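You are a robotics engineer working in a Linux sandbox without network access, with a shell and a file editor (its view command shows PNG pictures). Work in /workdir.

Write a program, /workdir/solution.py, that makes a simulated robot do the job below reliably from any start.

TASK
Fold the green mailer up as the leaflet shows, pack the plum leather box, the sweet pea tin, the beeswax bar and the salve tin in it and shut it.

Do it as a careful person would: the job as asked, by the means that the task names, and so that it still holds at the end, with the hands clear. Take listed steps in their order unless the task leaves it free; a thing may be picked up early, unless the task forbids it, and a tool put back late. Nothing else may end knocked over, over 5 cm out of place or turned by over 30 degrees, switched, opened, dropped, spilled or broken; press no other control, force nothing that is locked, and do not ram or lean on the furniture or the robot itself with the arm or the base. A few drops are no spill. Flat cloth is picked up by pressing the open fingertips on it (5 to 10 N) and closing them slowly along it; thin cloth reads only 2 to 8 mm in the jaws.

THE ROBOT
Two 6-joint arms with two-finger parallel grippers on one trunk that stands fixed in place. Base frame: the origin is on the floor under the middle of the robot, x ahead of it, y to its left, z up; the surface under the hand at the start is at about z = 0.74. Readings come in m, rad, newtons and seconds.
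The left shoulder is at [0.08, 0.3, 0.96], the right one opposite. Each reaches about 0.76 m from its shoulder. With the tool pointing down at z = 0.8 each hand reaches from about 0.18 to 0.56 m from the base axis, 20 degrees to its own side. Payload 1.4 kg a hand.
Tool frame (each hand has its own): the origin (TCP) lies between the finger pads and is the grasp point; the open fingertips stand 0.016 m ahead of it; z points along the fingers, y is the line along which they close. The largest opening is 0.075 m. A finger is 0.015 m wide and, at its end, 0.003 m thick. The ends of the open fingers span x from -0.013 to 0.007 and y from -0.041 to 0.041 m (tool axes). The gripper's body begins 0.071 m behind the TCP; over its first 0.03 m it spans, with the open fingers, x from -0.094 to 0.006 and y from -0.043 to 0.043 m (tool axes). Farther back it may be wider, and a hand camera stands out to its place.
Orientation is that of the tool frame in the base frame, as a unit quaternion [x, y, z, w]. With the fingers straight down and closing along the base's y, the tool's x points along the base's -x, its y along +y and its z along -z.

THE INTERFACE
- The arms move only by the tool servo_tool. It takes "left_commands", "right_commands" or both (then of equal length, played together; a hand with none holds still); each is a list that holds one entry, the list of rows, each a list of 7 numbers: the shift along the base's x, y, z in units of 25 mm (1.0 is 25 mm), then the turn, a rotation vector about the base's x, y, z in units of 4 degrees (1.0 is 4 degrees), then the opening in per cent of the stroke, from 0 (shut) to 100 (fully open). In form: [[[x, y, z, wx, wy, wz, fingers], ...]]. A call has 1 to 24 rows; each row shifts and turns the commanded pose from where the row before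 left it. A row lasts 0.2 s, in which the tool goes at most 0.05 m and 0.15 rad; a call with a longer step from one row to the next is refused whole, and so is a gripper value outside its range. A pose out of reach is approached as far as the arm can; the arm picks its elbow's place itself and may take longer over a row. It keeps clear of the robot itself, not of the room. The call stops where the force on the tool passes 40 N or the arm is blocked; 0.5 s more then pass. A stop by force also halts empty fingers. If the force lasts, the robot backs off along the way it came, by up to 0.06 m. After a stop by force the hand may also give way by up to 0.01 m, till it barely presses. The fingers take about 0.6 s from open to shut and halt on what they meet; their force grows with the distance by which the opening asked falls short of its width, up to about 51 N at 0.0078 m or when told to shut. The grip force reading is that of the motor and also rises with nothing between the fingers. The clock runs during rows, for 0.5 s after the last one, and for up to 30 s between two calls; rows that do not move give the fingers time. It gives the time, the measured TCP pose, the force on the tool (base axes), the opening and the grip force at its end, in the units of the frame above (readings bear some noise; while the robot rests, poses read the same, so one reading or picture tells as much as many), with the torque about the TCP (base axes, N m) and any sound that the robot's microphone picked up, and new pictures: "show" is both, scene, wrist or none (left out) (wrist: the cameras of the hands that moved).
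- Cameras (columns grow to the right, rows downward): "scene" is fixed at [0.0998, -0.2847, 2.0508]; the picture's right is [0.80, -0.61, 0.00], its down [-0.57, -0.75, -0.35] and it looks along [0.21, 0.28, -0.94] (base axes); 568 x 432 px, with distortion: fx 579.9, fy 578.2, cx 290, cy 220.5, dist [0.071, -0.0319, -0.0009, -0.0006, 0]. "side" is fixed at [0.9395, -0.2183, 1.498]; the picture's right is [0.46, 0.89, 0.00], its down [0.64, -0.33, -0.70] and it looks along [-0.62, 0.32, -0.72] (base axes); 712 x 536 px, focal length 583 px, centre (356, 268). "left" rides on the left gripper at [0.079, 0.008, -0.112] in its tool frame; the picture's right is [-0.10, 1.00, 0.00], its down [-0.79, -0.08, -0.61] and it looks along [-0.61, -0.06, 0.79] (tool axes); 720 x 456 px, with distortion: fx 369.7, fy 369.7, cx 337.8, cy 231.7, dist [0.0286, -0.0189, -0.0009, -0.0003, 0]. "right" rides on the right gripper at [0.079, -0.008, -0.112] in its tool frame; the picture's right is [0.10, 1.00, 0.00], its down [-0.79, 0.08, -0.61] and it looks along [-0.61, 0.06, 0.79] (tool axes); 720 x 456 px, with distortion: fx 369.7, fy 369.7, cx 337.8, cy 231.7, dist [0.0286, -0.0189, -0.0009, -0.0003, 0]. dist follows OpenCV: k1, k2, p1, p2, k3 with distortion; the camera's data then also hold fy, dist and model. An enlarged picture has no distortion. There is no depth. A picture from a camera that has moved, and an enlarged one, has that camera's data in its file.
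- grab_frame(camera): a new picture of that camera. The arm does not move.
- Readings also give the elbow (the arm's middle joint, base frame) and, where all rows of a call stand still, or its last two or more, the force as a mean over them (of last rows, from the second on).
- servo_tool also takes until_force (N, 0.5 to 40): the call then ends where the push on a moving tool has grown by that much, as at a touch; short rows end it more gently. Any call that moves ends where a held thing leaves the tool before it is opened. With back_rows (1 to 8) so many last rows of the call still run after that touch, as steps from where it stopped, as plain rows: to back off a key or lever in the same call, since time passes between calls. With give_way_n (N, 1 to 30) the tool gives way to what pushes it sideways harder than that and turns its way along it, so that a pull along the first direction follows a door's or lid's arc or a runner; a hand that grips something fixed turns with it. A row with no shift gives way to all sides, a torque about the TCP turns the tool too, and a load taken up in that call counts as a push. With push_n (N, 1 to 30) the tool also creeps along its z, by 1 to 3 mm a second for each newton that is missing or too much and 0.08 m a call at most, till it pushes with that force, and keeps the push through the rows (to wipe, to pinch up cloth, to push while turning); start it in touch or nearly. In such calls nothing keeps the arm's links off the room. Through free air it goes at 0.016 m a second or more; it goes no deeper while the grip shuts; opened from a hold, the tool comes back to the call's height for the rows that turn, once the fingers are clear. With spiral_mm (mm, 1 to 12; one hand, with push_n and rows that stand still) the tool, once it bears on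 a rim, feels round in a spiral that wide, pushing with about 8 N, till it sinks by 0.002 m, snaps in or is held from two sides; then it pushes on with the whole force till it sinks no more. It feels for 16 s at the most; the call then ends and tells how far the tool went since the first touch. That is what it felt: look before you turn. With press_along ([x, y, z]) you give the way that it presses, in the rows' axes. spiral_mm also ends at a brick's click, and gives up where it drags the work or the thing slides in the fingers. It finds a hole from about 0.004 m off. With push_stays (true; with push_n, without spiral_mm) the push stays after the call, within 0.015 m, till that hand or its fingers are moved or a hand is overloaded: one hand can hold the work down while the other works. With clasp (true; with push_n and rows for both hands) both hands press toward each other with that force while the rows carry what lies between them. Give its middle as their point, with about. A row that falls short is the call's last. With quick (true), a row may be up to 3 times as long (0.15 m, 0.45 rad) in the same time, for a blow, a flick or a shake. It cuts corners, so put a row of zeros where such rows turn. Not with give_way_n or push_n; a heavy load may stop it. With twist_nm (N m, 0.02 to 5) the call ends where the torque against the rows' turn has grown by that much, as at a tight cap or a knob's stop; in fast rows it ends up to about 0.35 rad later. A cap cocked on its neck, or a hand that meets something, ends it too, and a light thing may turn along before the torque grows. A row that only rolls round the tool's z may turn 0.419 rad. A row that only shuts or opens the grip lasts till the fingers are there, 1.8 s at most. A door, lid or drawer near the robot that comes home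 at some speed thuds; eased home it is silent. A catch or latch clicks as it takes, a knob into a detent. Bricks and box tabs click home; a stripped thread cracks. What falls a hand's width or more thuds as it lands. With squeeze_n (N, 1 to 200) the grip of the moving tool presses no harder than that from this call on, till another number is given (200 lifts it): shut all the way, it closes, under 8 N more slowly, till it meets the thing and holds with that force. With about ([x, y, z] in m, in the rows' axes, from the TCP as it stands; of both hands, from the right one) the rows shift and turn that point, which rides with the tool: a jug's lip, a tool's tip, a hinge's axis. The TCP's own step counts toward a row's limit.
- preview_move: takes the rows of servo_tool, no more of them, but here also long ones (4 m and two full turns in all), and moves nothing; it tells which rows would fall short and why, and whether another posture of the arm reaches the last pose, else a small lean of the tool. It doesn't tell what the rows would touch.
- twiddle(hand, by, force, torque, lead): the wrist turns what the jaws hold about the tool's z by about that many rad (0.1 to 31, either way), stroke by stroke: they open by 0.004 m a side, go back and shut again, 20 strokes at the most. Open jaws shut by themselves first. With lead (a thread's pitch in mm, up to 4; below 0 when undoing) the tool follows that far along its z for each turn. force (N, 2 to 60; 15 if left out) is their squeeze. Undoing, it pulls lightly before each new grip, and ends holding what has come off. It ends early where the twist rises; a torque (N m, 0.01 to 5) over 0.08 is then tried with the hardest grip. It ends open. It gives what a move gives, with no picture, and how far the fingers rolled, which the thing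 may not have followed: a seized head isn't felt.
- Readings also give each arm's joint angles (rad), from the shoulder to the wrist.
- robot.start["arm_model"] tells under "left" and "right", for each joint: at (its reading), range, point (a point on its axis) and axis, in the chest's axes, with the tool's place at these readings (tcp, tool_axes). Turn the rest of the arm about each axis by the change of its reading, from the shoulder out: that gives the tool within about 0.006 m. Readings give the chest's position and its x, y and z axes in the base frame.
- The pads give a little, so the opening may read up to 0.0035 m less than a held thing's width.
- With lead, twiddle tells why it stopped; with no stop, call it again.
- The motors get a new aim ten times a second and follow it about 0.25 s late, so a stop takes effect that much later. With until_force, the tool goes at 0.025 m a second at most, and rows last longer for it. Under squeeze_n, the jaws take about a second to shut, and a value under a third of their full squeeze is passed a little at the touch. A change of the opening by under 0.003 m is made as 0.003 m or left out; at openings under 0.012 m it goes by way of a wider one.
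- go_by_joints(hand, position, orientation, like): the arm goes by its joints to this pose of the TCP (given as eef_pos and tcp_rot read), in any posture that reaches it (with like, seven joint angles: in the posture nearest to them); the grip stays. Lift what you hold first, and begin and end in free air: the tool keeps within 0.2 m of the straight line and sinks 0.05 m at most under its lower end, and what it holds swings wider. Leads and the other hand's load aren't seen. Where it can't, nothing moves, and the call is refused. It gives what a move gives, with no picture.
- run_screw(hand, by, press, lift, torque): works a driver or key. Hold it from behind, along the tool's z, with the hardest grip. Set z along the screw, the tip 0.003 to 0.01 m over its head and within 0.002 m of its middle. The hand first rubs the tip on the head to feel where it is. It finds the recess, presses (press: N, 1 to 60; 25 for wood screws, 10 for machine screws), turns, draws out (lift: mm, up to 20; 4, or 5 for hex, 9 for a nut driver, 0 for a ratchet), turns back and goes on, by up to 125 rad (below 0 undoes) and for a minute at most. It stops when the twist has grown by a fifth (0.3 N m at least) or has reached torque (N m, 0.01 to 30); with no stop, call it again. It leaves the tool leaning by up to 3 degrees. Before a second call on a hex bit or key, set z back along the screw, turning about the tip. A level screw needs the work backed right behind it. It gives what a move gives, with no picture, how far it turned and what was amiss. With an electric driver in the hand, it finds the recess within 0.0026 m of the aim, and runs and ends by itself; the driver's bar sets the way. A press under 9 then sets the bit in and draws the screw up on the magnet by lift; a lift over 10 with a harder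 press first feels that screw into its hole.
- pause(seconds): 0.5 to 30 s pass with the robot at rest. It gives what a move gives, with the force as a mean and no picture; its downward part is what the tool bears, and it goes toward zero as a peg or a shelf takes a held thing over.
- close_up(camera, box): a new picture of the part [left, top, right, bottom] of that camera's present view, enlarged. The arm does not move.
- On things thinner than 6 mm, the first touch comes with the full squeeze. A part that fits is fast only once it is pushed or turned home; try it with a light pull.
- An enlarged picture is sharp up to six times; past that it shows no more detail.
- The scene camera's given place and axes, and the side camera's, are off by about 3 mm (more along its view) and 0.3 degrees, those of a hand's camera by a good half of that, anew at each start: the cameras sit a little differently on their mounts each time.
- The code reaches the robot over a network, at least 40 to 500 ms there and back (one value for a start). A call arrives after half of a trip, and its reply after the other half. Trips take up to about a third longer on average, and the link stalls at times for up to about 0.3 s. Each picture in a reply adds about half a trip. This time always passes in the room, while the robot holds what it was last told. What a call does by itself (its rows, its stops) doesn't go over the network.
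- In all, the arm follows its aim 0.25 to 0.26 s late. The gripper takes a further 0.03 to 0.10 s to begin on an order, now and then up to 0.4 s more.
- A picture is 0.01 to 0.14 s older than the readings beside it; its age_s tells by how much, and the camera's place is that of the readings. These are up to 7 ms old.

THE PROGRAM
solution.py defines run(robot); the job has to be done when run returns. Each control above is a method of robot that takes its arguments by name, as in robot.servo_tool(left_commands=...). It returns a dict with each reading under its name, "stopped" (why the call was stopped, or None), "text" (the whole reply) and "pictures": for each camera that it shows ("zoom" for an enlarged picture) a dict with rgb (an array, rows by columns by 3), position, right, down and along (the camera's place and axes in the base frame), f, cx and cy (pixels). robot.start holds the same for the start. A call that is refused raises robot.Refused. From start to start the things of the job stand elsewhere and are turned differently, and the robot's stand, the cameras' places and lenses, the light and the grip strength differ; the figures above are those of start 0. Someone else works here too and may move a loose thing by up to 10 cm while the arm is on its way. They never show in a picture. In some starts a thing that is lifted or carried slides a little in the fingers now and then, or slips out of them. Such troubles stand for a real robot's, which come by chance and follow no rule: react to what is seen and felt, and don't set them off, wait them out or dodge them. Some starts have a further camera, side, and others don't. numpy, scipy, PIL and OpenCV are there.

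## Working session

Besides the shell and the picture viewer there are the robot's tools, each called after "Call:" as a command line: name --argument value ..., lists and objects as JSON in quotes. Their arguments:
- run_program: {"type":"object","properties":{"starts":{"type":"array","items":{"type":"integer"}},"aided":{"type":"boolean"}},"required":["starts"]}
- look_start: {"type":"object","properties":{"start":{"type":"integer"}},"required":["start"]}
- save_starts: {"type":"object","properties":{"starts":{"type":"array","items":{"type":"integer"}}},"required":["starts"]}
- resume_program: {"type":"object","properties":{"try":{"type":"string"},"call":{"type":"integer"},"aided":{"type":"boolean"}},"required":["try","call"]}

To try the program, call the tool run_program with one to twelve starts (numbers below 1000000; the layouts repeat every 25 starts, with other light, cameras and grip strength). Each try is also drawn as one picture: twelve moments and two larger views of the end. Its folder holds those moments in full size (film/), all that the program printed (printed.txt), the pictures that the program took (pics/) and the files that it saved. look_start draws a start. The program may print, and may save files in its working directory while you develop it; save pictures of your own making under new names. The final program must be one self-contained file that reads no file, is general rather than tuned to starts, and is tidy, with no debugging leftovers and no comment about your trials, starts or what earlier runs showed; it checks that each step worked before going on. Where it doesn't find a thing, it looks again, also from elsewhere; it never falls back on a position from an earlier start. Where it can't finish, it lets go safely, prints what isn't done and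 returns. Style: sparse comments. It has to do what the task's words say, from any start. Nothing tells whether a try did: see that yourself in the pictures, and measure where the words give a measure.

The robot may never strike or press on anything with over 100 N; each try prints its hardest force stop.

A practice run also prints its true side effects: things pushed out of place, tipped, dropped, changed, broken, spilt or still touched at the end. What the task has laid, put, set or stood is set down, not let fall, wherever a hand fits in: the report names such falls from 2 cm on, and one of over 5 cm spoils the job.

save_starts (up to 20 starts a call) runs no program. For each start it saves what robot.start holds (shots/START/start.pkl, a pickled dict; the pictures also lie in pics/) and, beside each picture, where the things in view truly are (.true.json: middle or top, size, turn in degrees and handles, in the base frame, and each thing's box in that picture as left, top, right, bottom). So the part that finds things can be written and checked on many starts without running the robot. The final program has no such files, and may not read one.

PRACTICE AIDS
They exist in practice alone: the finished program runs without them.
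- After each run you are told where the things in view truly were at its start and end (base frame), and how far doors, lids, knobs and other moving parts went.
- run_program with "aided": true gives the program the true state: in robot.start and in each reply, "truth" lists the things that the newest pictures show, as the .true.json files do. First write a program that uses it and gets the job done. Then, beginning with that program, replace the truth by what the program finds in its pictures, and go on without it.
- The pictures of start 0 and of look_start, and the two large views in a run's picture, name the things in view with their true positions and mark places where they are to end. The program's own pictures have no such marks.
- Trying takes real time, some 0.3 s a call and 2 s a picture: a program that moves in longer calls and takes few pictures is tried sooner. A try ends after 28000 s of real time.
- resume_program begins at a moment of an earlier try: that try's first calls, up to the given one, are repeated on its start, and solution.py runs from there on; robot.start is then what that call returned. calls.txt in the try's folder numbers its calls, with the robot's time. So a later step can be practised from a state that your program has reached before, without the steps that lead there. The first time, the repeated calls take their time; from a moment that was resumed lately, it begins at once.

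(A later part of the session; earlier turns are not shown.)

```bash
cd /workdir; cat src/h_lid.py src/x_base.py
```

```text
# Shutting: angles of the lid and the tuck, the tool's lean toward the robot, the push away from the robot.
SHUT = ((12, 68, -5, 0), (28, 68, -8, 0), (42, 68, -6, 0.5), (48, 80, 0, 2.5), (50, 96, 12, 4.2), (51, 108, 19, 5), (52, 115, 22, 5.3), (68, 113, 30, 4.8))
PRESS = ((72, 14), (81, 8), (90, 4))
LID_END = 0.2635


class Lid(Work):
    """The strokes that fold the tuck and the wings and shut the lid."""

    def plan_tuck(self, hand, angle, lid):
        s, now = SIDE[hand], self.belief.angles
        states = [{'tuck': a, 'lid': np.interp(a, (max(40, now['tuck']), angle), (now['lid'], lid))} for a in steps(now['tuck'], angle, 13)]
        frames = np.array([self.belief.poses(state)['tuck'] for state in states])
        options, strokes = list(product(range(20, 86, 5), (1, -1), (24, 34), (45, 66))), []
        for slant, sign, along, across in options:
            z = -np.cos(rad(slant)) * EX - s * np.sin(rad(slant)) * EY
            path = frames @ by_tip(facing(z, sign * np.cross(EZ, z)), LID_END * EX + mm(along, s * across, 1.4))
            strokes.append([shifted(path[0], -0.06 * path[0][:3, 2]), *path[[0, *range(len(path))]]])
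        stations = [Station(self.room(hand), 0.044), Station(self.room(hand, None, ['tuck']), 0.044)]
        stations += [Station(self.room(hand, state, ['tuck']), 0.004) for state in states]
        best, worst = choose(hand, np.array(strokes), stations, [((slant - 50) / 20) ** 2 for slant, *_ in options])
        log('   tuck', hand, round(worst), options[best])
        if worst < TIGHT:
            entry, _, *path = strokes[best]
            plan = Plan(worst, hand, Aim(entry, 0.044), [Aim(T, 0) for T in path])
            plan.states = states
            return plan

    def fold_tuck(self, plan):
        """Pinch the tuck and turn it."""
        hand, (grip, *arc) = plan.hand, self.begin(plan)
        self.move({hand: [Aim(shifted(grip.T, -0.045 * grip.T[:3, 2]), rows=2), Aim(grip.T)]}, 0.015)
        self.move({hand: [Aim(grip.T, 0.015), Aim(grip.T, 0, rows=3)]}, rest=1, squeeze_n=40)
        self.move({hand: arc}, 0.012, 0.11, rest=1)
        self.report()
        self.creased('tuck', plan.states[-1]['tuck'] - 5)
        back = [aim for aim, state in zip(arc, plan.states[1:]) if state['tuck'] > self.belief.angles['tuck'] - 7][::-1]
        T = back[-1].T
        self.move({hand: back + [Aim(T, 0.03, rows=4), Aim(shifted(T, -0.06 * T[:3, 2]))]}, 0.018, 0.13, squeeze_n=200)

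    def plan_wing(self, hand):
        """One open finger swings the wing round, while the other passes behind the lid."""
        s, wing, now, gap = SIDE[hand], f'{hand} wing', self.belief.angles, 0.066
        angles = steps(min(now[wing], 90) - 1, 135, 14)
        states = [{wing: a, 'lid': now['lid'] + 8 * np.cos(rad(a)) * min((a - angles[0]) / 20, 1)} for a in angles]
        frames = [self.belief.poses(state)[wing] for state in states]
        points = [apply(frame, mm(192, s * 140, -3 * np.clip(np.cos(rad(a)) * 2, 0, 1))) for a, frame in zip(angles, frames)]
        points.insert(0, points[0] - 0.018 * frames[0][:3, 2])
        lid, options, strokes = self.belief.poses()['lid'][:3, :3], list(product(range(20, 61, 8), (0, -12, 12, 24))), []
        for slant, swing in options:
            R = lid @ rot(EX, s * rad(swing)) @ facing(-np.sin(rad(slant)) * EX - s * np.cos(rad(slant)) * EY, EX)
            strokes.append([by_tip(R, point, TIP + (0.005, np.sign(R[:, 1] @ lid[:, 2]) * gap / 2, 0)) for point in points])
        pushes = [1.15 * crease(wing, a, angles[0]) / 0.044 * frame[:3, 2] for a, frame in zip(angles, frames)]
        stations = [Station(self.room(hand), gap)] + [Station(self.room(hand, state, [wing]), gap, push) for state, push in zip(states, pushes)]
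        best, worst = choose(hand, np.array(strokes), stations, [((slant - 36) / 10) ** 2 + (swing / 8) ** 2 for slant, swing in options])
        log('   wing', hand, round(worst), options[best])
        if worst < TIGHT:
            entry, *path = strokes[best]
            return Plan(worst, hand, Aim(entry, gap), [Aim(T, gap, push) for T, push in zip(path, pushes)])

    def fold_wing(self, plan, gap):
        """Swing a wing round and squeeze it flat against the lid."""
        hand, path = plan.hand, self.begin(plan)
        self.move({hand: path[:1]}, 0.01)
        self.move({hand: path[1:]}, 0.007)
        self.report()
        T = path[-1].T
        self.move({hand: [Aim(T, 0.03, path[-1].push, 3), Aim(T, gap, rows=2)]}, rest=2, squeeze_n=200)
        self.report()
        self.move({hand: [Aim(T, plan.entry.gap, rows=3), Aim(shifted(T, 0.06 * SIDE[hand] * self.belief.M[:3, 1]))]}, 0.018)
        self.creased(f'{hand} wing', 158)

    def plan_backstop(self, hand):
        """The shut fingers set on the table with their straight edge along the back wall."""
        s, gap, options = SIDE[hand], 0.006, list(product((45, 50, 55, 60), (30, 40, 50, 60), (1, 4)))
        poses = self.belief.M @ np.array([by_tip(rot(EZ, -s * rad(swing)) @ rot(EX, -s * rad(lean)) @ DOWN, mm(74, s * y, 4.7)) for lean, y, swing in options])
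        strokes = np.stack([pose(p=self.belief.M[:3, :3] @ mm(22, s * 10, 25)) @ poses, poses], 1)
        stations = [Station(self.room(hand, alone=True), gap), Station(self.space(None, ['back', 'lid', 'floor', f'{hand} back ear', *SIDES[hand]]), gap, -CLAMP * EZ)]
        best, worst = choose(hand, strokes, stations, [((y - 30) / 10) ** 2 + swing / 2 for _, y, swing in options])
        log('   backstop', hand, round(worst), options[best])
        if worst < TIGHT:
            return Plan(worst, hand, Aim(strokes[best, 0], gap), [Aim(poses[best], gap)])

    def backstop(self, plan):
        hand, (aim,) = plan.hand, self.begin(plan)
        out = self.belief.M[:3, 0]
        self.move({hand: [Aim(shifted(aim.T, 0.008 * (out + EZ)))]}, 0.012)
        self.settle([hand], 0.003)
        self.touch({hand: [Aim(shifted(aim.T, 0.003 * EZ)), Aim(aim.T, push=-2 * EZ, rows=2), Aim(aim.T, push=-CLAMP * EZ)]})
        self.hold(hand, 0.025 * (out + EZ), 'back')

    def shutting(self, slope):
        """Moments of shutting: fold angles, the point between the fingertips, the jaws' line and opening, the push.

        While the lid is high, the tool leans toward the robot by up to this slope more."""
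        now, moments = self.belief.angles, []
        fallen = now['back'] - 90
        keys = [key for key in SHUT if key[0] > min(now['lid'] + fallen + 5, 47)]
        for lid, tuck, lean, force in [(now['lid'] + fallen, now['tuck'], keys[0][2], 0), *keys]:
            state, high = {'lid': lid - fallen, 'tuck': tuck}, np.interp(lid, (0, 44), (1, 0))
            frames, across = panel_poses(np.eye(4), {**now, **state}), rot(EY, -rad(lean + high * slope)) @ EX
            tip, normal = apply(frames['tuck'], (LID_END + 0.037) * EX), frames['lid'][:3, 2]
            gap = min(max((frames['lid'][:3, 3] - tip) @ normal / (across @ normal), 0.03) + 0.04 * high, 0.073)
            moments.append((state, tip + gap / 2 * across, across, gap, (force, 0, -1.6)))
        state, middle, across, gap, _ = moments[0]
        moments.insert(0, (state, middle + mm(-10, 0, 36), across, gap, (0, 0, 0)))
        for lid, lean in PRESS:
            state, across = {'lid': lid - fallen, 'tuck': 166 - 0.85 * lid}, rot(EY, -rad(lean)) @ EX
            tip = apply(panel_poses(np.eye(4), {**now, **state})['lid'], (LID_END - 0.04) * EX)
            moments.append((state, tip - 0.035 * across, across, 0.07, (0, 0, -2.5)))
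        return moments

    def plan_shut(self, hand, slope):
        """One finger leads the lid down while the other bends the tuck in behind the front wall."""
        M, s, moments = self.belief.M, SIDE[hand], self.shutting(slope)
        options, strokes = list(product((-50, -35, -20, 0), (0, 10, 20, 30), (0, 10, 20), (1, -1))), []
        for y, first, last, sign in options:
            rolls = np.interp([state['lid'] for state, *_ in moments], (0, 50), (first, last))
            strokes.append([M @ by_tip(rot(across, -s * rad(roll)) @ facing(np.cross(EY, across), sign * EY), middle + mm(0, s * y, 0),
                                       TIP + (0.006 * s * sign * min(roll / 8, 1), 0, 0)) for (_, middle, across, _, _), roll in zip(moments, rolls)])
        stations = [Station(self.room(hand, state, alone=True), gap, M[:3, :3] @ push) for state, _, _, gap, push in moments]
        wish = [((y + 50) / 10) ** 2 + (first / 15) ** 2 + (last / 8) ** 2 + (slope / 15) ** 2 for y, first, last, _ in options]
        best, worst = choose(hand, np.array(strokes), stations, wish)
        log('   shut', hand, slope, round(worst), options[best], [round(1000 * station.gap) for station in stations])
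        if worst < TIGHT:
            entry, *path = (Aim(T, station.gap, station.push) for T, station in zip(strokes[best], stations))
            return Plan(worst + wish[best], hand, entry, path)

    def shut(self, plan):
        hand, path = plan.hand, self.begin(plan)
        *lower, bent, inside = path[:-len(PRESS)]
        self.move({hand: [Aim(shifted(path[0].T, 0.012 * EZ), path[0].gap)]}, 0.012)
        self.move({hand: lower[:-2]}, 0.008, 0.06)
        self.report()
        lead = np.zeros(3)
        for aim in (*lower[-2:], bent, inside):
            self.move({hand: [Aim(shifted(aim.T, lead), aim.gap, aim.push)]}, 0.006, 0.05)
            lead = np.clip(lead + 0.9 * (aim.T - self.arms[hand].T)[:3, 3], -0.02, 0.02)
            log('      lead', (lead @ self.belief.M[:3, :3] * 1000).round(1))
            self.report()
        self.move({hand: path[-len(PRESS):]}, 0.008, 0.06)
        self.report()
        self.press(hand, path[-1].T, 12)

    def plan_press(self, hand):
        """The open fingertips on the front of the lid, once the tuck is in."""
        strokes = self.belief.M @ np.array([[by_tip(R, mm(-25, 25 * SIDE[hand], z)) for z in (125, 72)] for R in HOLDING])
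        stations = [Station(self.room(hand, alone=True), 0.04), Station(self.room(hand, None, PANELS, True), 0.04, -HOLD * EZ)]
        best, worst = choose(hand, strokes, stations, 50 * (1 + HOLDING[:, 2, 2]))
        if worst < TIGHT:
            return Plan(worst, hand, Aim(strokes[best, 0], 0.04), [Aim(strokes[best, 1], 0.04)])

    def press(self, hand, T, force):
        self.touch({hand: [Aim(T, push=-2.5 * EZ)]})
        self.move({hand: [Aim(T, push=-force * EZ, rows=4)]}, rest=2)
        self.report()
        self.move({hand: [Aim(T, push=-2 * EZ, rows=2), Aim(shifted(T, 0.02 * EZ), rows=4), Aim(shifted(T, 0.09 * EZ))]}, 0.012)
        self.report()


import pickle, os, time, traceback
np.set_printoptions(suppress=True, precision=3, linewidth=200)
LOG = open('log.txt', 'w')
def log(*a):
    print(*a, file=LOG, flush=True)
SHORT = lambda k: k.replace('left ', 'L').replace('right ', 'R').replace(' wall', '').replace('wall ', '').replace('lid wing', 'wing').replace('front ear', 'fe').replace('back ear', 'be').replace('lid tuck', 'tuck').replace(' flap', '')
LONG = {SHORT(n): n for n in FOLDS}
ITEM_NAMES = ('plum leather box', 'sweet pea tin', 'beeswax bar', 'salve tin')
def tool(down, across):
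    z = unit(down); x = unit(np.asarray(across, float) - z * (z @ across))
    return np.c_[x, np.cross(z, x), z]
class _P(pickle.Pickler):
    def persistent_id(s, o):
        if isinstance(o, type) and globals().get(o.__name__) is o: return o.__name__
class _U(pickle.Unpickler):
    def persistent_load(s, n): return globals()[n]
class X(Job):
    cheat = False; fresh = (); limit = 950
    def __init__(s, robot):
        s.n = 0; s.fing = {}; s.ang = {}; s.data = []; s.t = 0; s.trueM = None; s.true = {}; s.seen = set()
        super().__init__(robot)
        s.note(robot.start); log('wall clock', time.strftime('%X'))
    def note(s, r):
        for t in r.get('truth') or []:
            s.true[t['name']] = t
            if 'now' in t and t['name'].startswith('green'): s.ang[SHORT(t['name'][13:])] = t['now']; s.seen.add(SHORT(t['name'][13:]))
            if t['name'] == 'green mailer': s.trueM = pose(rot(EZ, rad(t['yaw'] + 90)), t['centre'][:2] + [.74]); s.tilt = t['tilt']; s.truez = t['centre'][2]
    def true_things(s):
        for n in ITEM_NAMES:
            if n in s.true: t = s.true[n]; s.things[n] = pose(rot(EZ, rad(t['yaw'])), t['centre']), np.array(t['size']) / 2
    def show_truth(s, tag, belief=True):
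        if s.trueM is None:
            log('  ', tag, s.n, f'{s.t:.0f}s', s.belief['place'], ' '.join(f'{SHORT(k)}:{v:.0f}' for k, v in s.belief.angles.items() if abs(v) > .6)); return
        b = s.belief.angles
        log('  ', tag, s.n, f'{s.t:.0f}s', 'dM', (apply(inv(s.M), s.trueM[:3, 3])[:2] * 1000).round(1).tolist(), round(deg(rotvec(s.trueM[:3, :3] @ s.M[:3, :3].T))[2], 1), f'tilt{s.tilt}' if s.tilt else '',
            ' '.join(f"{k}:{v:.0f}{'' if k in s.seen else '?'}" + (f'({b[LONG[k]]:.0f})' if k in LONG and abs(b[LONG[k]] - v) > 1.5 else '') for k, v in sorted(s.ang.items()) if abs(v) > .6 or k in LONG and abs(b[LONG[k]]) > 1.5))
        s.fresh, s.seen = s.seen, set()
    def adopt(s):
        s.belief.set('place', (*s.trueM[:2, 3], heading(s.trueM)), [1e-3, 1e-3, .01])
        for k, v in s.ang.items():
            if k in LONG and (k in s.fresh or not s.cheat): s.belief.set(LONG[k], rad(v), .01)
    def look(s, cameras=None, folds=()):
        views, count = super().look(cameras, folds)
        s.show_truth('LOOK ' + str(count.astype(int).tolist()))
        return views, count
    def item_error(s, name, T):
        t = s.true.get(name)
        if not t: return (T[:2, 3] * 1000).round().tolist()
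        return ((T[:3, 3] - t['centre']) * 1000).round().astype(int).tolist() + [round((deg(heading(T)) - t['yaw'] + 90) % 180 - 90)]
    def announce(s, what):
        s.k = getattr(s, 'k', 0) + 1
        log('STEP', s.k, what, s.tries[what], 'place', s.belief['place'] * (1, 1, 57.3), s.holding, s.grip)
        s.tries[what] -= 1; s.checkpoint(f'{s.k:02d}'); s.tries[what] += 1
        if s.t > s.limit: raise SystemExit
    def trouble(s, failure):
        log('TROUBLE', repr(failure), traceback.format_exc()[-500:] if not isinstance(failure, Failure) else '')
    def recover(s, failure):
        try: super().recover(failure)
        except Exception as e: log('TROUBLE in recover', traceback.format_exc()[-500:]); raise
    def report(s):
        if s.trueM is None: return
        s.zoom('side' if 'side' in s.fixed else 'scene', s.outline()); s.show_truth('MID')
        for h, a in s.arms.items():
            if np.abs(a.aim.push).max() > .5 and a.aim.push[2] > -10:
                d = solve_joints(h, a.sent) - a.q
                fr = FRICTION + FRICTION_RISE * np.abs(loads(h, a.q, a.push)); tau = STIFFNESS * (d - a.way * fr); J = np.array([give(h, a.q, e) * STIFFNESS for e in np.eye(3)]); w = 1 / (STIFFNESS * fr)
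                F = np.linalg.lstsq(J.T * w[:, None], tau * w, rcond=None)[0]
                log('      force', h, (F @ s.M[:3, :3]).round(1), 'ff', (a.aim.push @ s.M[:3, :3]).round(1))
    M = property(lambda s: s.belief.M)
    def checkpoint(s, name):
        d = dict(s.__dict__); d.pop('robot'); d['data'] = []
        _P(open(f'ck_{name}.pkl', 'wb')).dump(d); log('CHECKPOINT', name, s.n, f't={s.t}', time.strftime('%X'), f'cpu {time.process_time():.0f}')
    @classmethod
    def restore(c, robot, f):
        s = c.__new__(c); s.__dict__.update(_U(open('/workdir/runs/' + f, 'rb')).load()); s.robot = robot; s.n0 = s.n
        for k, v in dict(cargo={}, clicks=0, home=s.M, bounds=mm(280, 280, 440)).items(): s.__dict__.setdefault(k, v)
        s.belief.__dict__.setdefault('locked', set())
        return s
    def rewind(s, run, n):
        s.n = n; s.note(s.robot.start)
        for h, a in s.arms.items():
            a.read(s.robot.start)
            D = [d for d in pickle.load(open(f'/workdir/runs/{run}/data.pkl', 'rb')) if d['h'] == h and d['n'] <= n]
            if D:
                d = D[-1]; a.restart(d['rows'][-1][6] * STROKE / 100); a.way, a.push = d['way'], d['push']; a.path = a.links
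                a.aim = Aim(a.T, a.aim.gap, a.push); a.sent = joint_frames(h, d['cmd'])[0]
    def call(s, control, **k):
        before = {h: a.q.copy() for h, a in s.arms.items()}
        s.n += 1
        r = super().call(control, **k); s.t = r.get('time', s.t); s.note(r)
        if control == 'servo_tool':
            extra = [l[:150] for l in r['text'].split('\n') if not l.startswith(('time', 'left_', 'right_', 'chest', 'left joints', 'right joints', 'truth', 'stopped')) and l]
            log(s.n, f'{s.t:.0f}s', *[f"{h[0]} {s.tip(h).round().astype(int).tolist()} e{((a.T[:3,3]-a.aim.T[:3,3])@s.M[:3,:3]*1000).round(0).astype(int).tolist()} F{a.force.round().astype(int).tolist()} g{a.gap*1000:.0f}" for h, a in s.arms.items() if h + '_commands' in k], (r['stopped'] or '')[:90], extra or '')
            for h, a in s.arms.items():
                if h + '_commands' in k:
                    s.data.append(dict(n=s.n, h=h, q=a.q, before=before[h], cmd=solve_joints(h, a.sent), wanted=a.wanted, way=a.way, push=a.aim.push, rows=k[h + '_commands'][0], F=a.force))
            pickle.dump(s.data, open('data.pkl', 'wb'))
        return r
    def tip(s, h):
        return (apply(inv(s.M) @ s.arms[h].T, (0, s.fing.get(h, 0) * s.arms[h].gap / 2, .016)) * 1000).round(1)
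    def at(s, p, R, f=0, gap=.075, push=(0, 0, 0)):
        a = Aim(s.M @ pose(R, np.array(p) / 1000 - R @ np.array([0, f * gap / 2, .016])), gap, s.M[:3, :3] @ push); a.f = f
        return a
    def go(s, left=None, right=None, settle=False, **k):
        P = {h: v if isinstance(v, list) else [v] for h, v in (('left', left), ('right', right)) if v is not None}
        for h, v in P.items():
            for a in v:
                s.fing[h] = getattr(a, 'f', 0)
                if joint_room(solve_joints(h, a.T)) < .02: log('   TIGHT', h, solve_joints(h, a.T))
        r = s.move(P, **k)
        if settle: s.settle(P)
        return r
def guard(f):
    def run(robot):
        try: f(robot)
        except (Exception, SystemExit):
            log(traceback.format_exc()[-900:])
        log('END', time.strftime('%X'), f'cpu {time.process_time():.0f}')
    return run
```

```bash
cd /workdir; cat src/k_job.py
```

```text
TRIES, SETBACKS = 5, 12
NUDGES = mm((8, 0, 0), (-8, 0, 0), (18, 0, 0), (0, 25, 0), (0, -25, 0))


class Job(Packer):
    """Chooses each step from what is seen of the mailer and the items, so that one that failed is taken again."""

    def __init__(self, robot):
        super().__init__(robot)
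        self.goal, self.astray, self.checked, self.stuck = None, False, False, set()

    def find_mailer(self, views):
        belief = self.belief
        belief.set('place', (0.38, 0, 0), belief.first[belief.at['place']])
        if belief.search(views, 0.208, rad(45)) < 0.4:
            return False
        seen, found = sum(belief.fit(views).values())
        return found > max(40, 0.5 * seen)

    def lookouts(self, turn, lean, height, aside):
        """Clear poses from which the hands' cameras see the blank."""
        middle, space, aims = apply(self.belief.M, (0.03, 0, 0)), self.space(), {}
        for hand, s in SIDE.items():
            R = rot(EZ, -s * rad(turn)) @ DOWN @ rot(EY, rad(lean[0])) @ rot(EX, s * rad(lean[1]))
            wanted = middle + 0.11 * R[:, 0] * (1, 1, 0) + (0, s * aside, height)
            offsets = np.array(list(product(steps(-0.1, 0.1, 0.025), s * steps(0, 0.12, 0.03), (0, 0.03))))
            T = pose(R, wanted + offsets)
            cost = space.cost(hand, T, SPAN, 0.012) + 1e3 * (s * (T[:, 1, 3] - middle[1] / 2) < 0.12)
            aims[hand] = Aim(T[(cost + 100 * np.linalg.norm(offsets, axis=1)).argmin()], SPAN)
            space = space.beside(hand, aims[hand].T, SPAN)
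        return aims

    def survey(self):
        """Find the blank and the items, and learn the arms' offsets by looking at the blank from several sides."""
        pictures = {camera: self.call('grab_frame', camera=camera)['pictures'][camera] if self.fixed else picture
                    for camera, picture in self.robot.start['pictures'].items()}
        self.fixed = {camera: self.view(camera, picture) for camera, picture in pictures.items() if camera not in HANDS}
        views = list(self.fixed.values())
        if not self.find_mailer(views if self.tries['find the mailer'] > 1 else [self.fixed['scene']]):
            aside = self.tries['find the mailer'] % 2 * 0.1 * EY
            self.move({hand: [Aim(shifted(arm.T, 0.03 * EZ)), Aim(shifted(PARKED[hand].T, SIDE[hand] * aside))] for hand, arm in self.arms.items()})
            return
        self.belief.fit([self.view(camera, picture) for camera, picture in pictures.items() if camera != 'scene'])
        self.home, self.edge = self.belief.M[:3, 3], self.outline()[:, 0].min() - 0.015
        for arm in self.arms.values():
            arm.aim = Aim(arm.T, STROKE)
        for lookout in ((100, (10, 10), 0.1, 0.06), (30, (0, -14), 0.13, 0.08), (85, (-12, 0), 0.08, 0.03)):
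            self.arrange(self.lookouts(*lookout))
            views += self.look(HANDS)[0]
        for view in views:
            self.belief.aim(view)
        self.seek(views)

    def in_the_way(self, goal):
        room = self.crowding(np.concatenate([apply(T, ITEMS[name].rim) for name, (T, _) in self.things.items()]), goal)
        return [name for name, part in zip(self.things, np.split(room, len(self.things))) if part.min() < 0.008]

    def choose_place(self):
        """Where to fold: within easy reach, on the table, short of the leaflet and with few items in the way."""
        places = []
        for x, y, turn in product(steps(0.37, 0.42, 0.01), steps(-0.11, 0.11, 0.02), (0, -4, 4)):
            beyond = max(self.edge + 0.119 - x, x - self.home[0] - 0.088, abs(y - self.home[1]) - 0.1, 0)
            cost = ((x - 0.39) / 0.015) ** 2 + (y / 0.06) ** 2 + (turn / 3) ** 2 + (beyond / 0.002) ** 2
            places.append((cost, pose(rot(EZ, rad(55 * y - 3 * np.sign(y) + turn)), (x, y, TABLE_Z))))
        return min((M for cost, M in places if cost < min(places, key=itemgetter(0))[0] + 12), key=lambda M: next(
            cost for cost, other in places if other is M) + sum(30 if name in self.stuck else 6 for name in self.in_the_way(M)))

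    def clearing(self, goal):
        for name in self.in_the_way(goal):
            if name not in self.stuck:
                return f'move the {name} aside', lambda: self.clear(name, goal)

    def nearer(self, name):
        """The free hands, the one nearer to this item first."""
        return sorted((hand for hand in HANDS if not self.grips(hand)), key=lambda hand: -SIDE[hand] * self.things[name][0][1, 3])

    def clear(self, name, goal):
        plan = cheapest((self.plan_fetch(hand, name, goal) for hand in self.nearer(name)), 40)
        if plan:
            self.carry(plan, name)
        else:
            self.stuck.add(name)
            self.goal = self.choose_place()

    def plan_wall(self, hand, wall, angles, goal=None):
        """A hoist of a wall by this hand's ear to one of these angles; on the way, the mailer is dragged to the goal."""
        M, now, plans = self.belief.M, self.belief.angles[wall], []
        for angle in angles:
            states = [{wall: a} for a in steps(now, angle if goal is None else 35, 12)]
            if goal is not None:
                states += [{wall: 35, 'floor': between(M, goal, share)} for share in (0.25, 0.5, 0.75)]
                states += [{wall: a, 'floor': goal} for a in (*steps(35, angle, 12), angle, angle - 15, 34)]
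            plans.append(dearer(self.plan_hoist(hand, wall, states), 2 * (angles[0] - angle)))
            if plans[-1] and plans[-1].cost < 25:
                break
        return cheapest(plans)

    def turn_wall(self, wall, angles, goal=None):
        """Pry one of a wall's ears up, take it by both edges and turn the wall by it."""
        def plans():
            for hand in sorted(HANDS, key=lambda hand: -SIDE[hand] * self.belief.M[1, 3]):
                plan, ear = self.plan_wall(hand, wall, angles, goal), f'{hand} {wall} ear'
                if plan and self.belief.angles[ear] < 9:
                    plan = dearer(self.plan_pry(hand, wall), plan.cost + 15)
                yield dearer(plan, 20 * self.tries[ear] + 25 * (goal is None and SIDE[hand] * self.belief.M[1, 3] < 0))

        plan = best_plan(plans(), f'{wall} wall', 30)
        hand, ear = plan.hand, f'{plan.hand} {wall} ear'
        self.tries[ear] += 1
        if self.belief.angles[ear] < 9:
            self.pry(plan)
            self.creased(ear, 40)
            self.review(ear)
            if self.belief.angles[ear] < 9:
                self.watch_for_items(apply(self.belief.poses()[ear], PANELS[ear].spots.mean(0)))
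                raise Failure('the ear did not rise')
            plan = best_plan([self.plan_wall(hand, wall, angles, goal)], 'ear')
        self.hoist(plan)
        return ear, max(state[wall] for state in plan.states)

    def watch_for_items(self, point):
        """See whether an item has been put where a finger was to go."""
        views = [*map(self.grab, HANDS), *self.zooms(point, 0.14)]
        for name, (T, _) in list(self.things.items()):
            if np.linalg.norm(T[:3, 3] - point) < 0.2:
                self.spot(name, views, pose(p=(*point[:2], T[2, 3])), 0.1, SURE)

    def start_back(self):
        ear, angle = self.turn_wall('back', (69, 65, 55, 45), self.goal)
        self.let_go()
        self.belief.put(self.goal, 0.006)
        self.creased('back', angle - 10)
        self.review('back', ear)

    def plan_back(self, hand, along, across):
        """The shut fingers reach in under a wing, which gives a little, and lead the lid over."""
        wing, angles = f'{hand} wing', [*steps(min(self.belief.angles['back'], 100) - 1, 118, 12), 124, 128, 131, 140, 150]
        spots = [mm(np.interp(a, (50, 85, 118, 124, 131), (along, 200, 180, 160, 121)), SIDE[hand] * np.interp(a, (50, 90, 131), (across, 102, 70)), 0)
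                 for a in angles]
        states = [{'back': a, wing: max(self.belief.angles[wing], np.interp(a, (23, 33, 60, 90), (5, 10, 10, 0)))} for a in angles]
        return self.plan_push(hand, ('back', wing, 'lid', 'tuck'), spots, states, SIDES[OTHER[hand]][::2], 16, self.under_wing)

    def fold_back(self):
        """Fold the back wall far over, so that it springs back to upright."""
        low = self.belief.angles['back'] < 40
        plans = (dearer(self.plan_back(hand, *spot), extra + 40 * low * self.tries[hand + ' lid push'])
                 for *spot, extra in ((200, 112, 0), (185, 107, 15)) for hand in HANDS)
        plan = best_plan(plans, 'lid', 85)
        self.tries[plan.hand + ' lid push'] += 1
        self.push(plan)
        self.review('back', 'lid', 'left back ear', 'right back ear', f'{plan.hand} wing')

    def start_front(self):
        ear, angle = self.turn_wall('front', (55, 48, 41))
        self.belief.set('front', rad(angle - 4), rad(6))
        self.review('front', ear)

    def stand_front(self):
        hands = [hand for hand in HANDS if not self.grips(hand)]
        self.grip_front(best_plan((dearer(self.plan_grip(hand), self.belief.angles[f'{hand} front ear']) for hand in hands), 'front wall'))
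        self.belief.loosen('place', (0.006, 0.006, 0.03))
        self.review(None, 'left front ear', 'right front ear')

    def fold_ear(self, hand, wall):
        ear = f'{hand} {wall} ear'
        states = [{ear: a} for a in steps(self.belief.angles[ear] - 1, 158, 15)]
        spots = [mm(x, SIDE[hand] * y, 0) for x, y in {'front': ((-104, 150), (-112, 155), (-95, 145)), 'back': ((93, 150), (104, 155), (88, 142))}[wall]]
        self.push(best_plan((self.plan_push(hand, (ear,), spot, states) for spot in spots), ear, 50))
        self.review(ear, wall)

    def raise_back(self, hand):
        states = [{'back': a} for a in steps(self.belief.angles['back'] - 3, 95, 8)]
        spots = [mm(x, SIDE[hand] * y, 0) for x, y in ((200, 104), (230, 104), (175, 104), (250, 85))]
        self.push(best_plan((self.plan_push(hand, (f'{hand} wing', 'lid'), spot, states) for spot in spots), 'lid', 25))
        self.review('back', 'lid')

    def brace(self, hand):
        self.bridge(best_plan([self.plan_bridge(hand)], 'ears'))
        if min(self.belief.angles[wall] for wall in ('front', 'back')) < 87.5:
            self.draw_walls()

    def lift_side(self, hand):
        (outer, *others), tries = SIDES[hand], self.tries[f'lift the {hand} side']
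        self.pry(best_plan([self.plan_flap(hand, *((6, 3), (4.5, 5), (6, 8))[tries % 3])], 'side'))
        self.creased(outer, 56)
        self.review(outer, *others)
        if self.belief.angles[outer] < 12:
            self.watch_for_items(apply(self.belief.M, (0, 0.27 * SIDE[hand], 0)))

    def fold_side(self, hand):
        self.roll_side(best_plan([self.plan_side(hand)], 'side'))
        if self.holding == hand:
            self.review(None, 'front', 'back')
        else:
            self.belief.loosen('place', (0.004, 0.004, 0.02))
            self.look(folds=SIDES[hand])

    def shift_box(self, goal):
        if self.grip not in ('front', 'side'):
            self.grip_side(next(hand for hand in HANDS if SIDES[hand][0] in self.belief.locked))
        self.slide(goal)

    def nudge_box(self):
        self.astray = False
        self.shift_box(shifted(self.goal, NUDGES[(self.tries['shift the mailer'] - 1) % len(NUDGES)]))

    def centre_box(self):
        """Slide the box to the middle, as far as the items beside it allow."""
        self.goal = BOX_PLACE
        for share in (1, 0.75, 0.5, 0.25):
            goal = between(self.belief.M, BOX_PLACE, share)
            if all(abs(T[1, 3] - goal[1, 3]) > 0.21 or (goal - self.belief.M)[1, 3] * T[1, 3] < 0
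                   for name, (T, _) in self.things.items() if name not in self.packed):
                shift, turn = distance(self.belief.M, goal)
                return self.shift_box(goal) if shift > 0.012 or turn > rad(4) else None

    def pack(self):
        """Pack an item; failing that, bring one nearer; failing that, slide the box away from one."""
        self.let_go()
        names, M = [name for name in ITEMS if name not in self.packed], self.belief.M
        found = []
        for planner, extra, which in ((self.plan_pack, 0, 0), (self.plan_fetch, 25, 0), (self.plan_pack, 0, 1)):
            for name in names:
                T = inv(M) @ self.things[name][0]
                plan = dearer(planner(self.nearer(name)[which], name), extra + 40 * bool(extra) * self.tries['fetch ' + name])
                if not plan and np.all(np.abs(T[:2, 3]) < (0.06, 0.1)):
                    self.packed[name] = T
                    return
                found += [(plan, name)] * bool(plan)
                if plan and plan.cost < 30 + extra:
                    break
            else:
                continue
            break
        if not found:
            return self.shift_box(shifted(M, -0.04 * np.sign((self.things[names[0]][0] - M)[1, 3]) * EY))
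        plan, name = min(found, key=lambda pair: pair[0].cost)
        self.tries['fetch ' + name] += not plan.boxed
        self.checked = False
        self.carry(plan, name)

    def check_contents(self):
        self.arrange(PARKED)
        views, _ = self.look()
        unseen = [name for name in ITEMS if not self.spot(name, views, self.things[name][0], 0.03, LIKELY)]
        views = self.tiles() if unseen else ()
        for name in unseen:
            self.spot(name, views, pose(p=(0.45, 0, TABLE_Z + ITEMS[name].half[2])), (0.3, 0.53), SURE + 0.03)
        self.checked = True

    def crease_tuck(self):
        hand = HANDS[1 - self.tries['fold the tuck'] % 2]
        self.grip_side(OTHER[hand])
        self.fold_tuck(best_plan((self.plan_tuck(hand, *angles) for angles in ((110, -13), (102, -15), (96, -20))), 'tuck', 15))
        self.review('tuck', 'lid')

    def crease_wing(self, hand):
        self.grip_side(OTHER[hand])
        self.fold_wing(best_plan([self.plan_wing(hand)], 'wing'), 0.019 - 0.003 * self.tries[f'fold the {hand} wing'])
        self.review(f'{hand} wing', 'lid')

    def shut_lid(self):
        self.let_go()
        self.backstop(best_plan((dearer(self.plan_backstop(hand), 10 * self.tries[hand + ' backstop']) for hand in HANDS), 'back wall', 0))
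        self.tries[self.holding + ' backstop'] += 1
        self.shut(best_plan((self.plan_shut(OTHER[self.holding], slope) for slope in (15, 25, 35)), 'lid', 0))
        self.belief.set('lid', rad(88), rad(20))
        self.belief.set('tuck', rad(90), rad(5))
        self.review('lid')
        self.arrange(PARKED)
        self.review('lid', 'tuck')

    def press_lid(self):
        plan = best_plan(map(self.plan_press, HANDS), 'lid')
        self.press(plan.hand, self.begin(plan)[0].T, HOLD)
        self.arrange(PARKED)
        self.belief.loosen('lid', rad(5))
        self.review('lid')

    def folding(self):
        angles, locked = self.belief.angles, len(self.belief.locked)
        if self.grip == 'front' and angles['front'] < 75 or self.grip == 'ears' and min(angles['front'], angles['back']) < 84:
            return 'take a new hold', lambda: (self.let_go(), self.review('front', 'back'))
        if not locked and self.grip not in ('front', 'ears'):
            if angles['front'] > 30:
                return 'stand the front wall up', self.stand_front
            self.goal = self.choose_place() if self.goal is None else self.goal
            shift, turn = distance(self.belief.M, self.goal)
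            again = shift > 0.016 or turn > rad(7) or angles['back'] < 20
            if angles['back'] < 10 or angles['back'] < 40 and again and self.tries['start the back wall'] < 2 + self.tries['fold the back wall']:
                return self.clearing(self.goal) or ('start the back wall', self.start_back)
            if angles['back'] < 80 - 8 * self.tries['fold the back wall']:
                return 'fold the back wall', self.fold_back
            return self.clearing(self.belief.M) or ('start the front wall', self.start_front)
        if self.astray and self.grip != 'ears':
            return 'shift the mailer', self.nudge_box
        if locked == 6:
            return None
        if not self.grip:
            return 'hold the box', lambda: self.grip_side(next(hand for hand in HANDS if SIDES[hand][0] in self.belief.locked))
        hand = OTHER[self.holding]
        for wall in ('front', 'back'):
            if angles[f'{hand} {wall} ear'] < 76 - 6 * self.tries[f'fold the {hand} {wall} ear']:
                return f'fold the {hand} {wall} ear', lambda: self.fold_ear(hand, wall)
        if self.grip == 'front':
            if angles['back'] < 68:
                return 'raise the back wall', lambda: self.raise_back(hand)
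            return 'brace the walls', lambda: self.brace(hand)
        if angles[f'{hand} outer'] < 12:
            return self.clearing(self.belief.M) or (f'lift the {hand} side', lambda: self.lift_side(hand))
        return f'fold the {hand} side', lambda: self.fold_side(hand)

    def packing(self):
        if not self.tries['centre the box']:
            return 'centre the box', self.centre_box
        if len(self.packed) < len(ITEMS):
            return f'pack item {len(self.packed) + 1} of {len(ITEMS)}', self.pack
        if not self.checked:
            return 'check the contents', self.check_contents
        if not self.tries['centre the packed box']:
            return 'centre the packed box', self.centre_box

    def closing(self):
        angles = self.belief.angles
        lid = angles['lid'] + angles['back'] - 90
        if lid < 68:
            if angles['tuck'] < 40:
                return 'fold the tuck', self.crease_tuck
            for hand in sorted(HANDS, key=self.grips):
                if angles[f'{hand} wing'] < 77:
                    return f'fold the {hand} wing', lambda: self.crease_wing(hand)
            return 'shut the lid', self.shut_lid
        if lid < 88 - self.tries['press the lid home']:
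            return 'press the lid home', self.press_lid

    def next_step(self):
        if self.home is None:
            return 'find the mailer', self.survey
        for name in ITEMS:
            if name not in self.things:
                return f'find the {name}', self.seek
        return self.folding() or self.packing() or self.closing()

    def withdraw(self, hand):
        """Take a hand off whatever it may touch."""
        aim, other = self.arms[hand].aim, self.arms[OTHER[hand]].aim
        if aim.gap < 0.005 < self.arms[hand].gap + 0.003 and self.arms[hand].gap > 0.001:
            self.move({hand: [Aim(aim.T, min(self.arms[hand].gap + 0.02, STROKE), rows=3)]}, squeeze_n=200)
        gap, space = self.arms[hand].aim.gap, self.space().beside(OTHER[hand], other.T, other.gap, other.push)
        if aim.push.any() or space.cost(hand, aim.T[None], gap, 0.006)[0] > 30:
            self.move({hand: [Aim(aim.T), Aim(self.way_off(hand, aim.T, gap, space))]}, 0.012)

    def recover(self, failure):
        self.cargo.clear()
        stalled = isinstance(failure, NoPlan)
        if self.holding and (self.grip not in ('front', 'ears', 'side') or stalled and self.grip == 'ears' or not self.arms[self.holding].aim.push.any()):
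            self.let_go()
        for hand in HANDS:
            if hand != self.holding:
                self.withdraw(hand)
        self.astray |= stalled
        self.belief.loosen('place', (0.004, 0.004, 0.02))
        self.review(None, *set(FOLDS) - self.belief.locked)

    def work(self):
        """Returns what could not be done, or None."""
        troubles, setbacks = (Failure, ValueError, self.robot.Refused), 0
        for what, step in iter(self.next_step, None):
            setbacks += self.tries[what] > 0
            self.tries[what] += 1
            if self.tries[what] > TRIES or setbacks > SETBACKS:
                with suppress(*troubles):
                    self.let_go()
                    self.arrange(PARKED)
                return what
            self.announce(what)
            try:
                step()
            except troubles as failure:
                print(f'Could not {what} at this try: {failure}')
                self.trouble(failure)
                with suppress(*troubles):
                    self.recover(failure)
```

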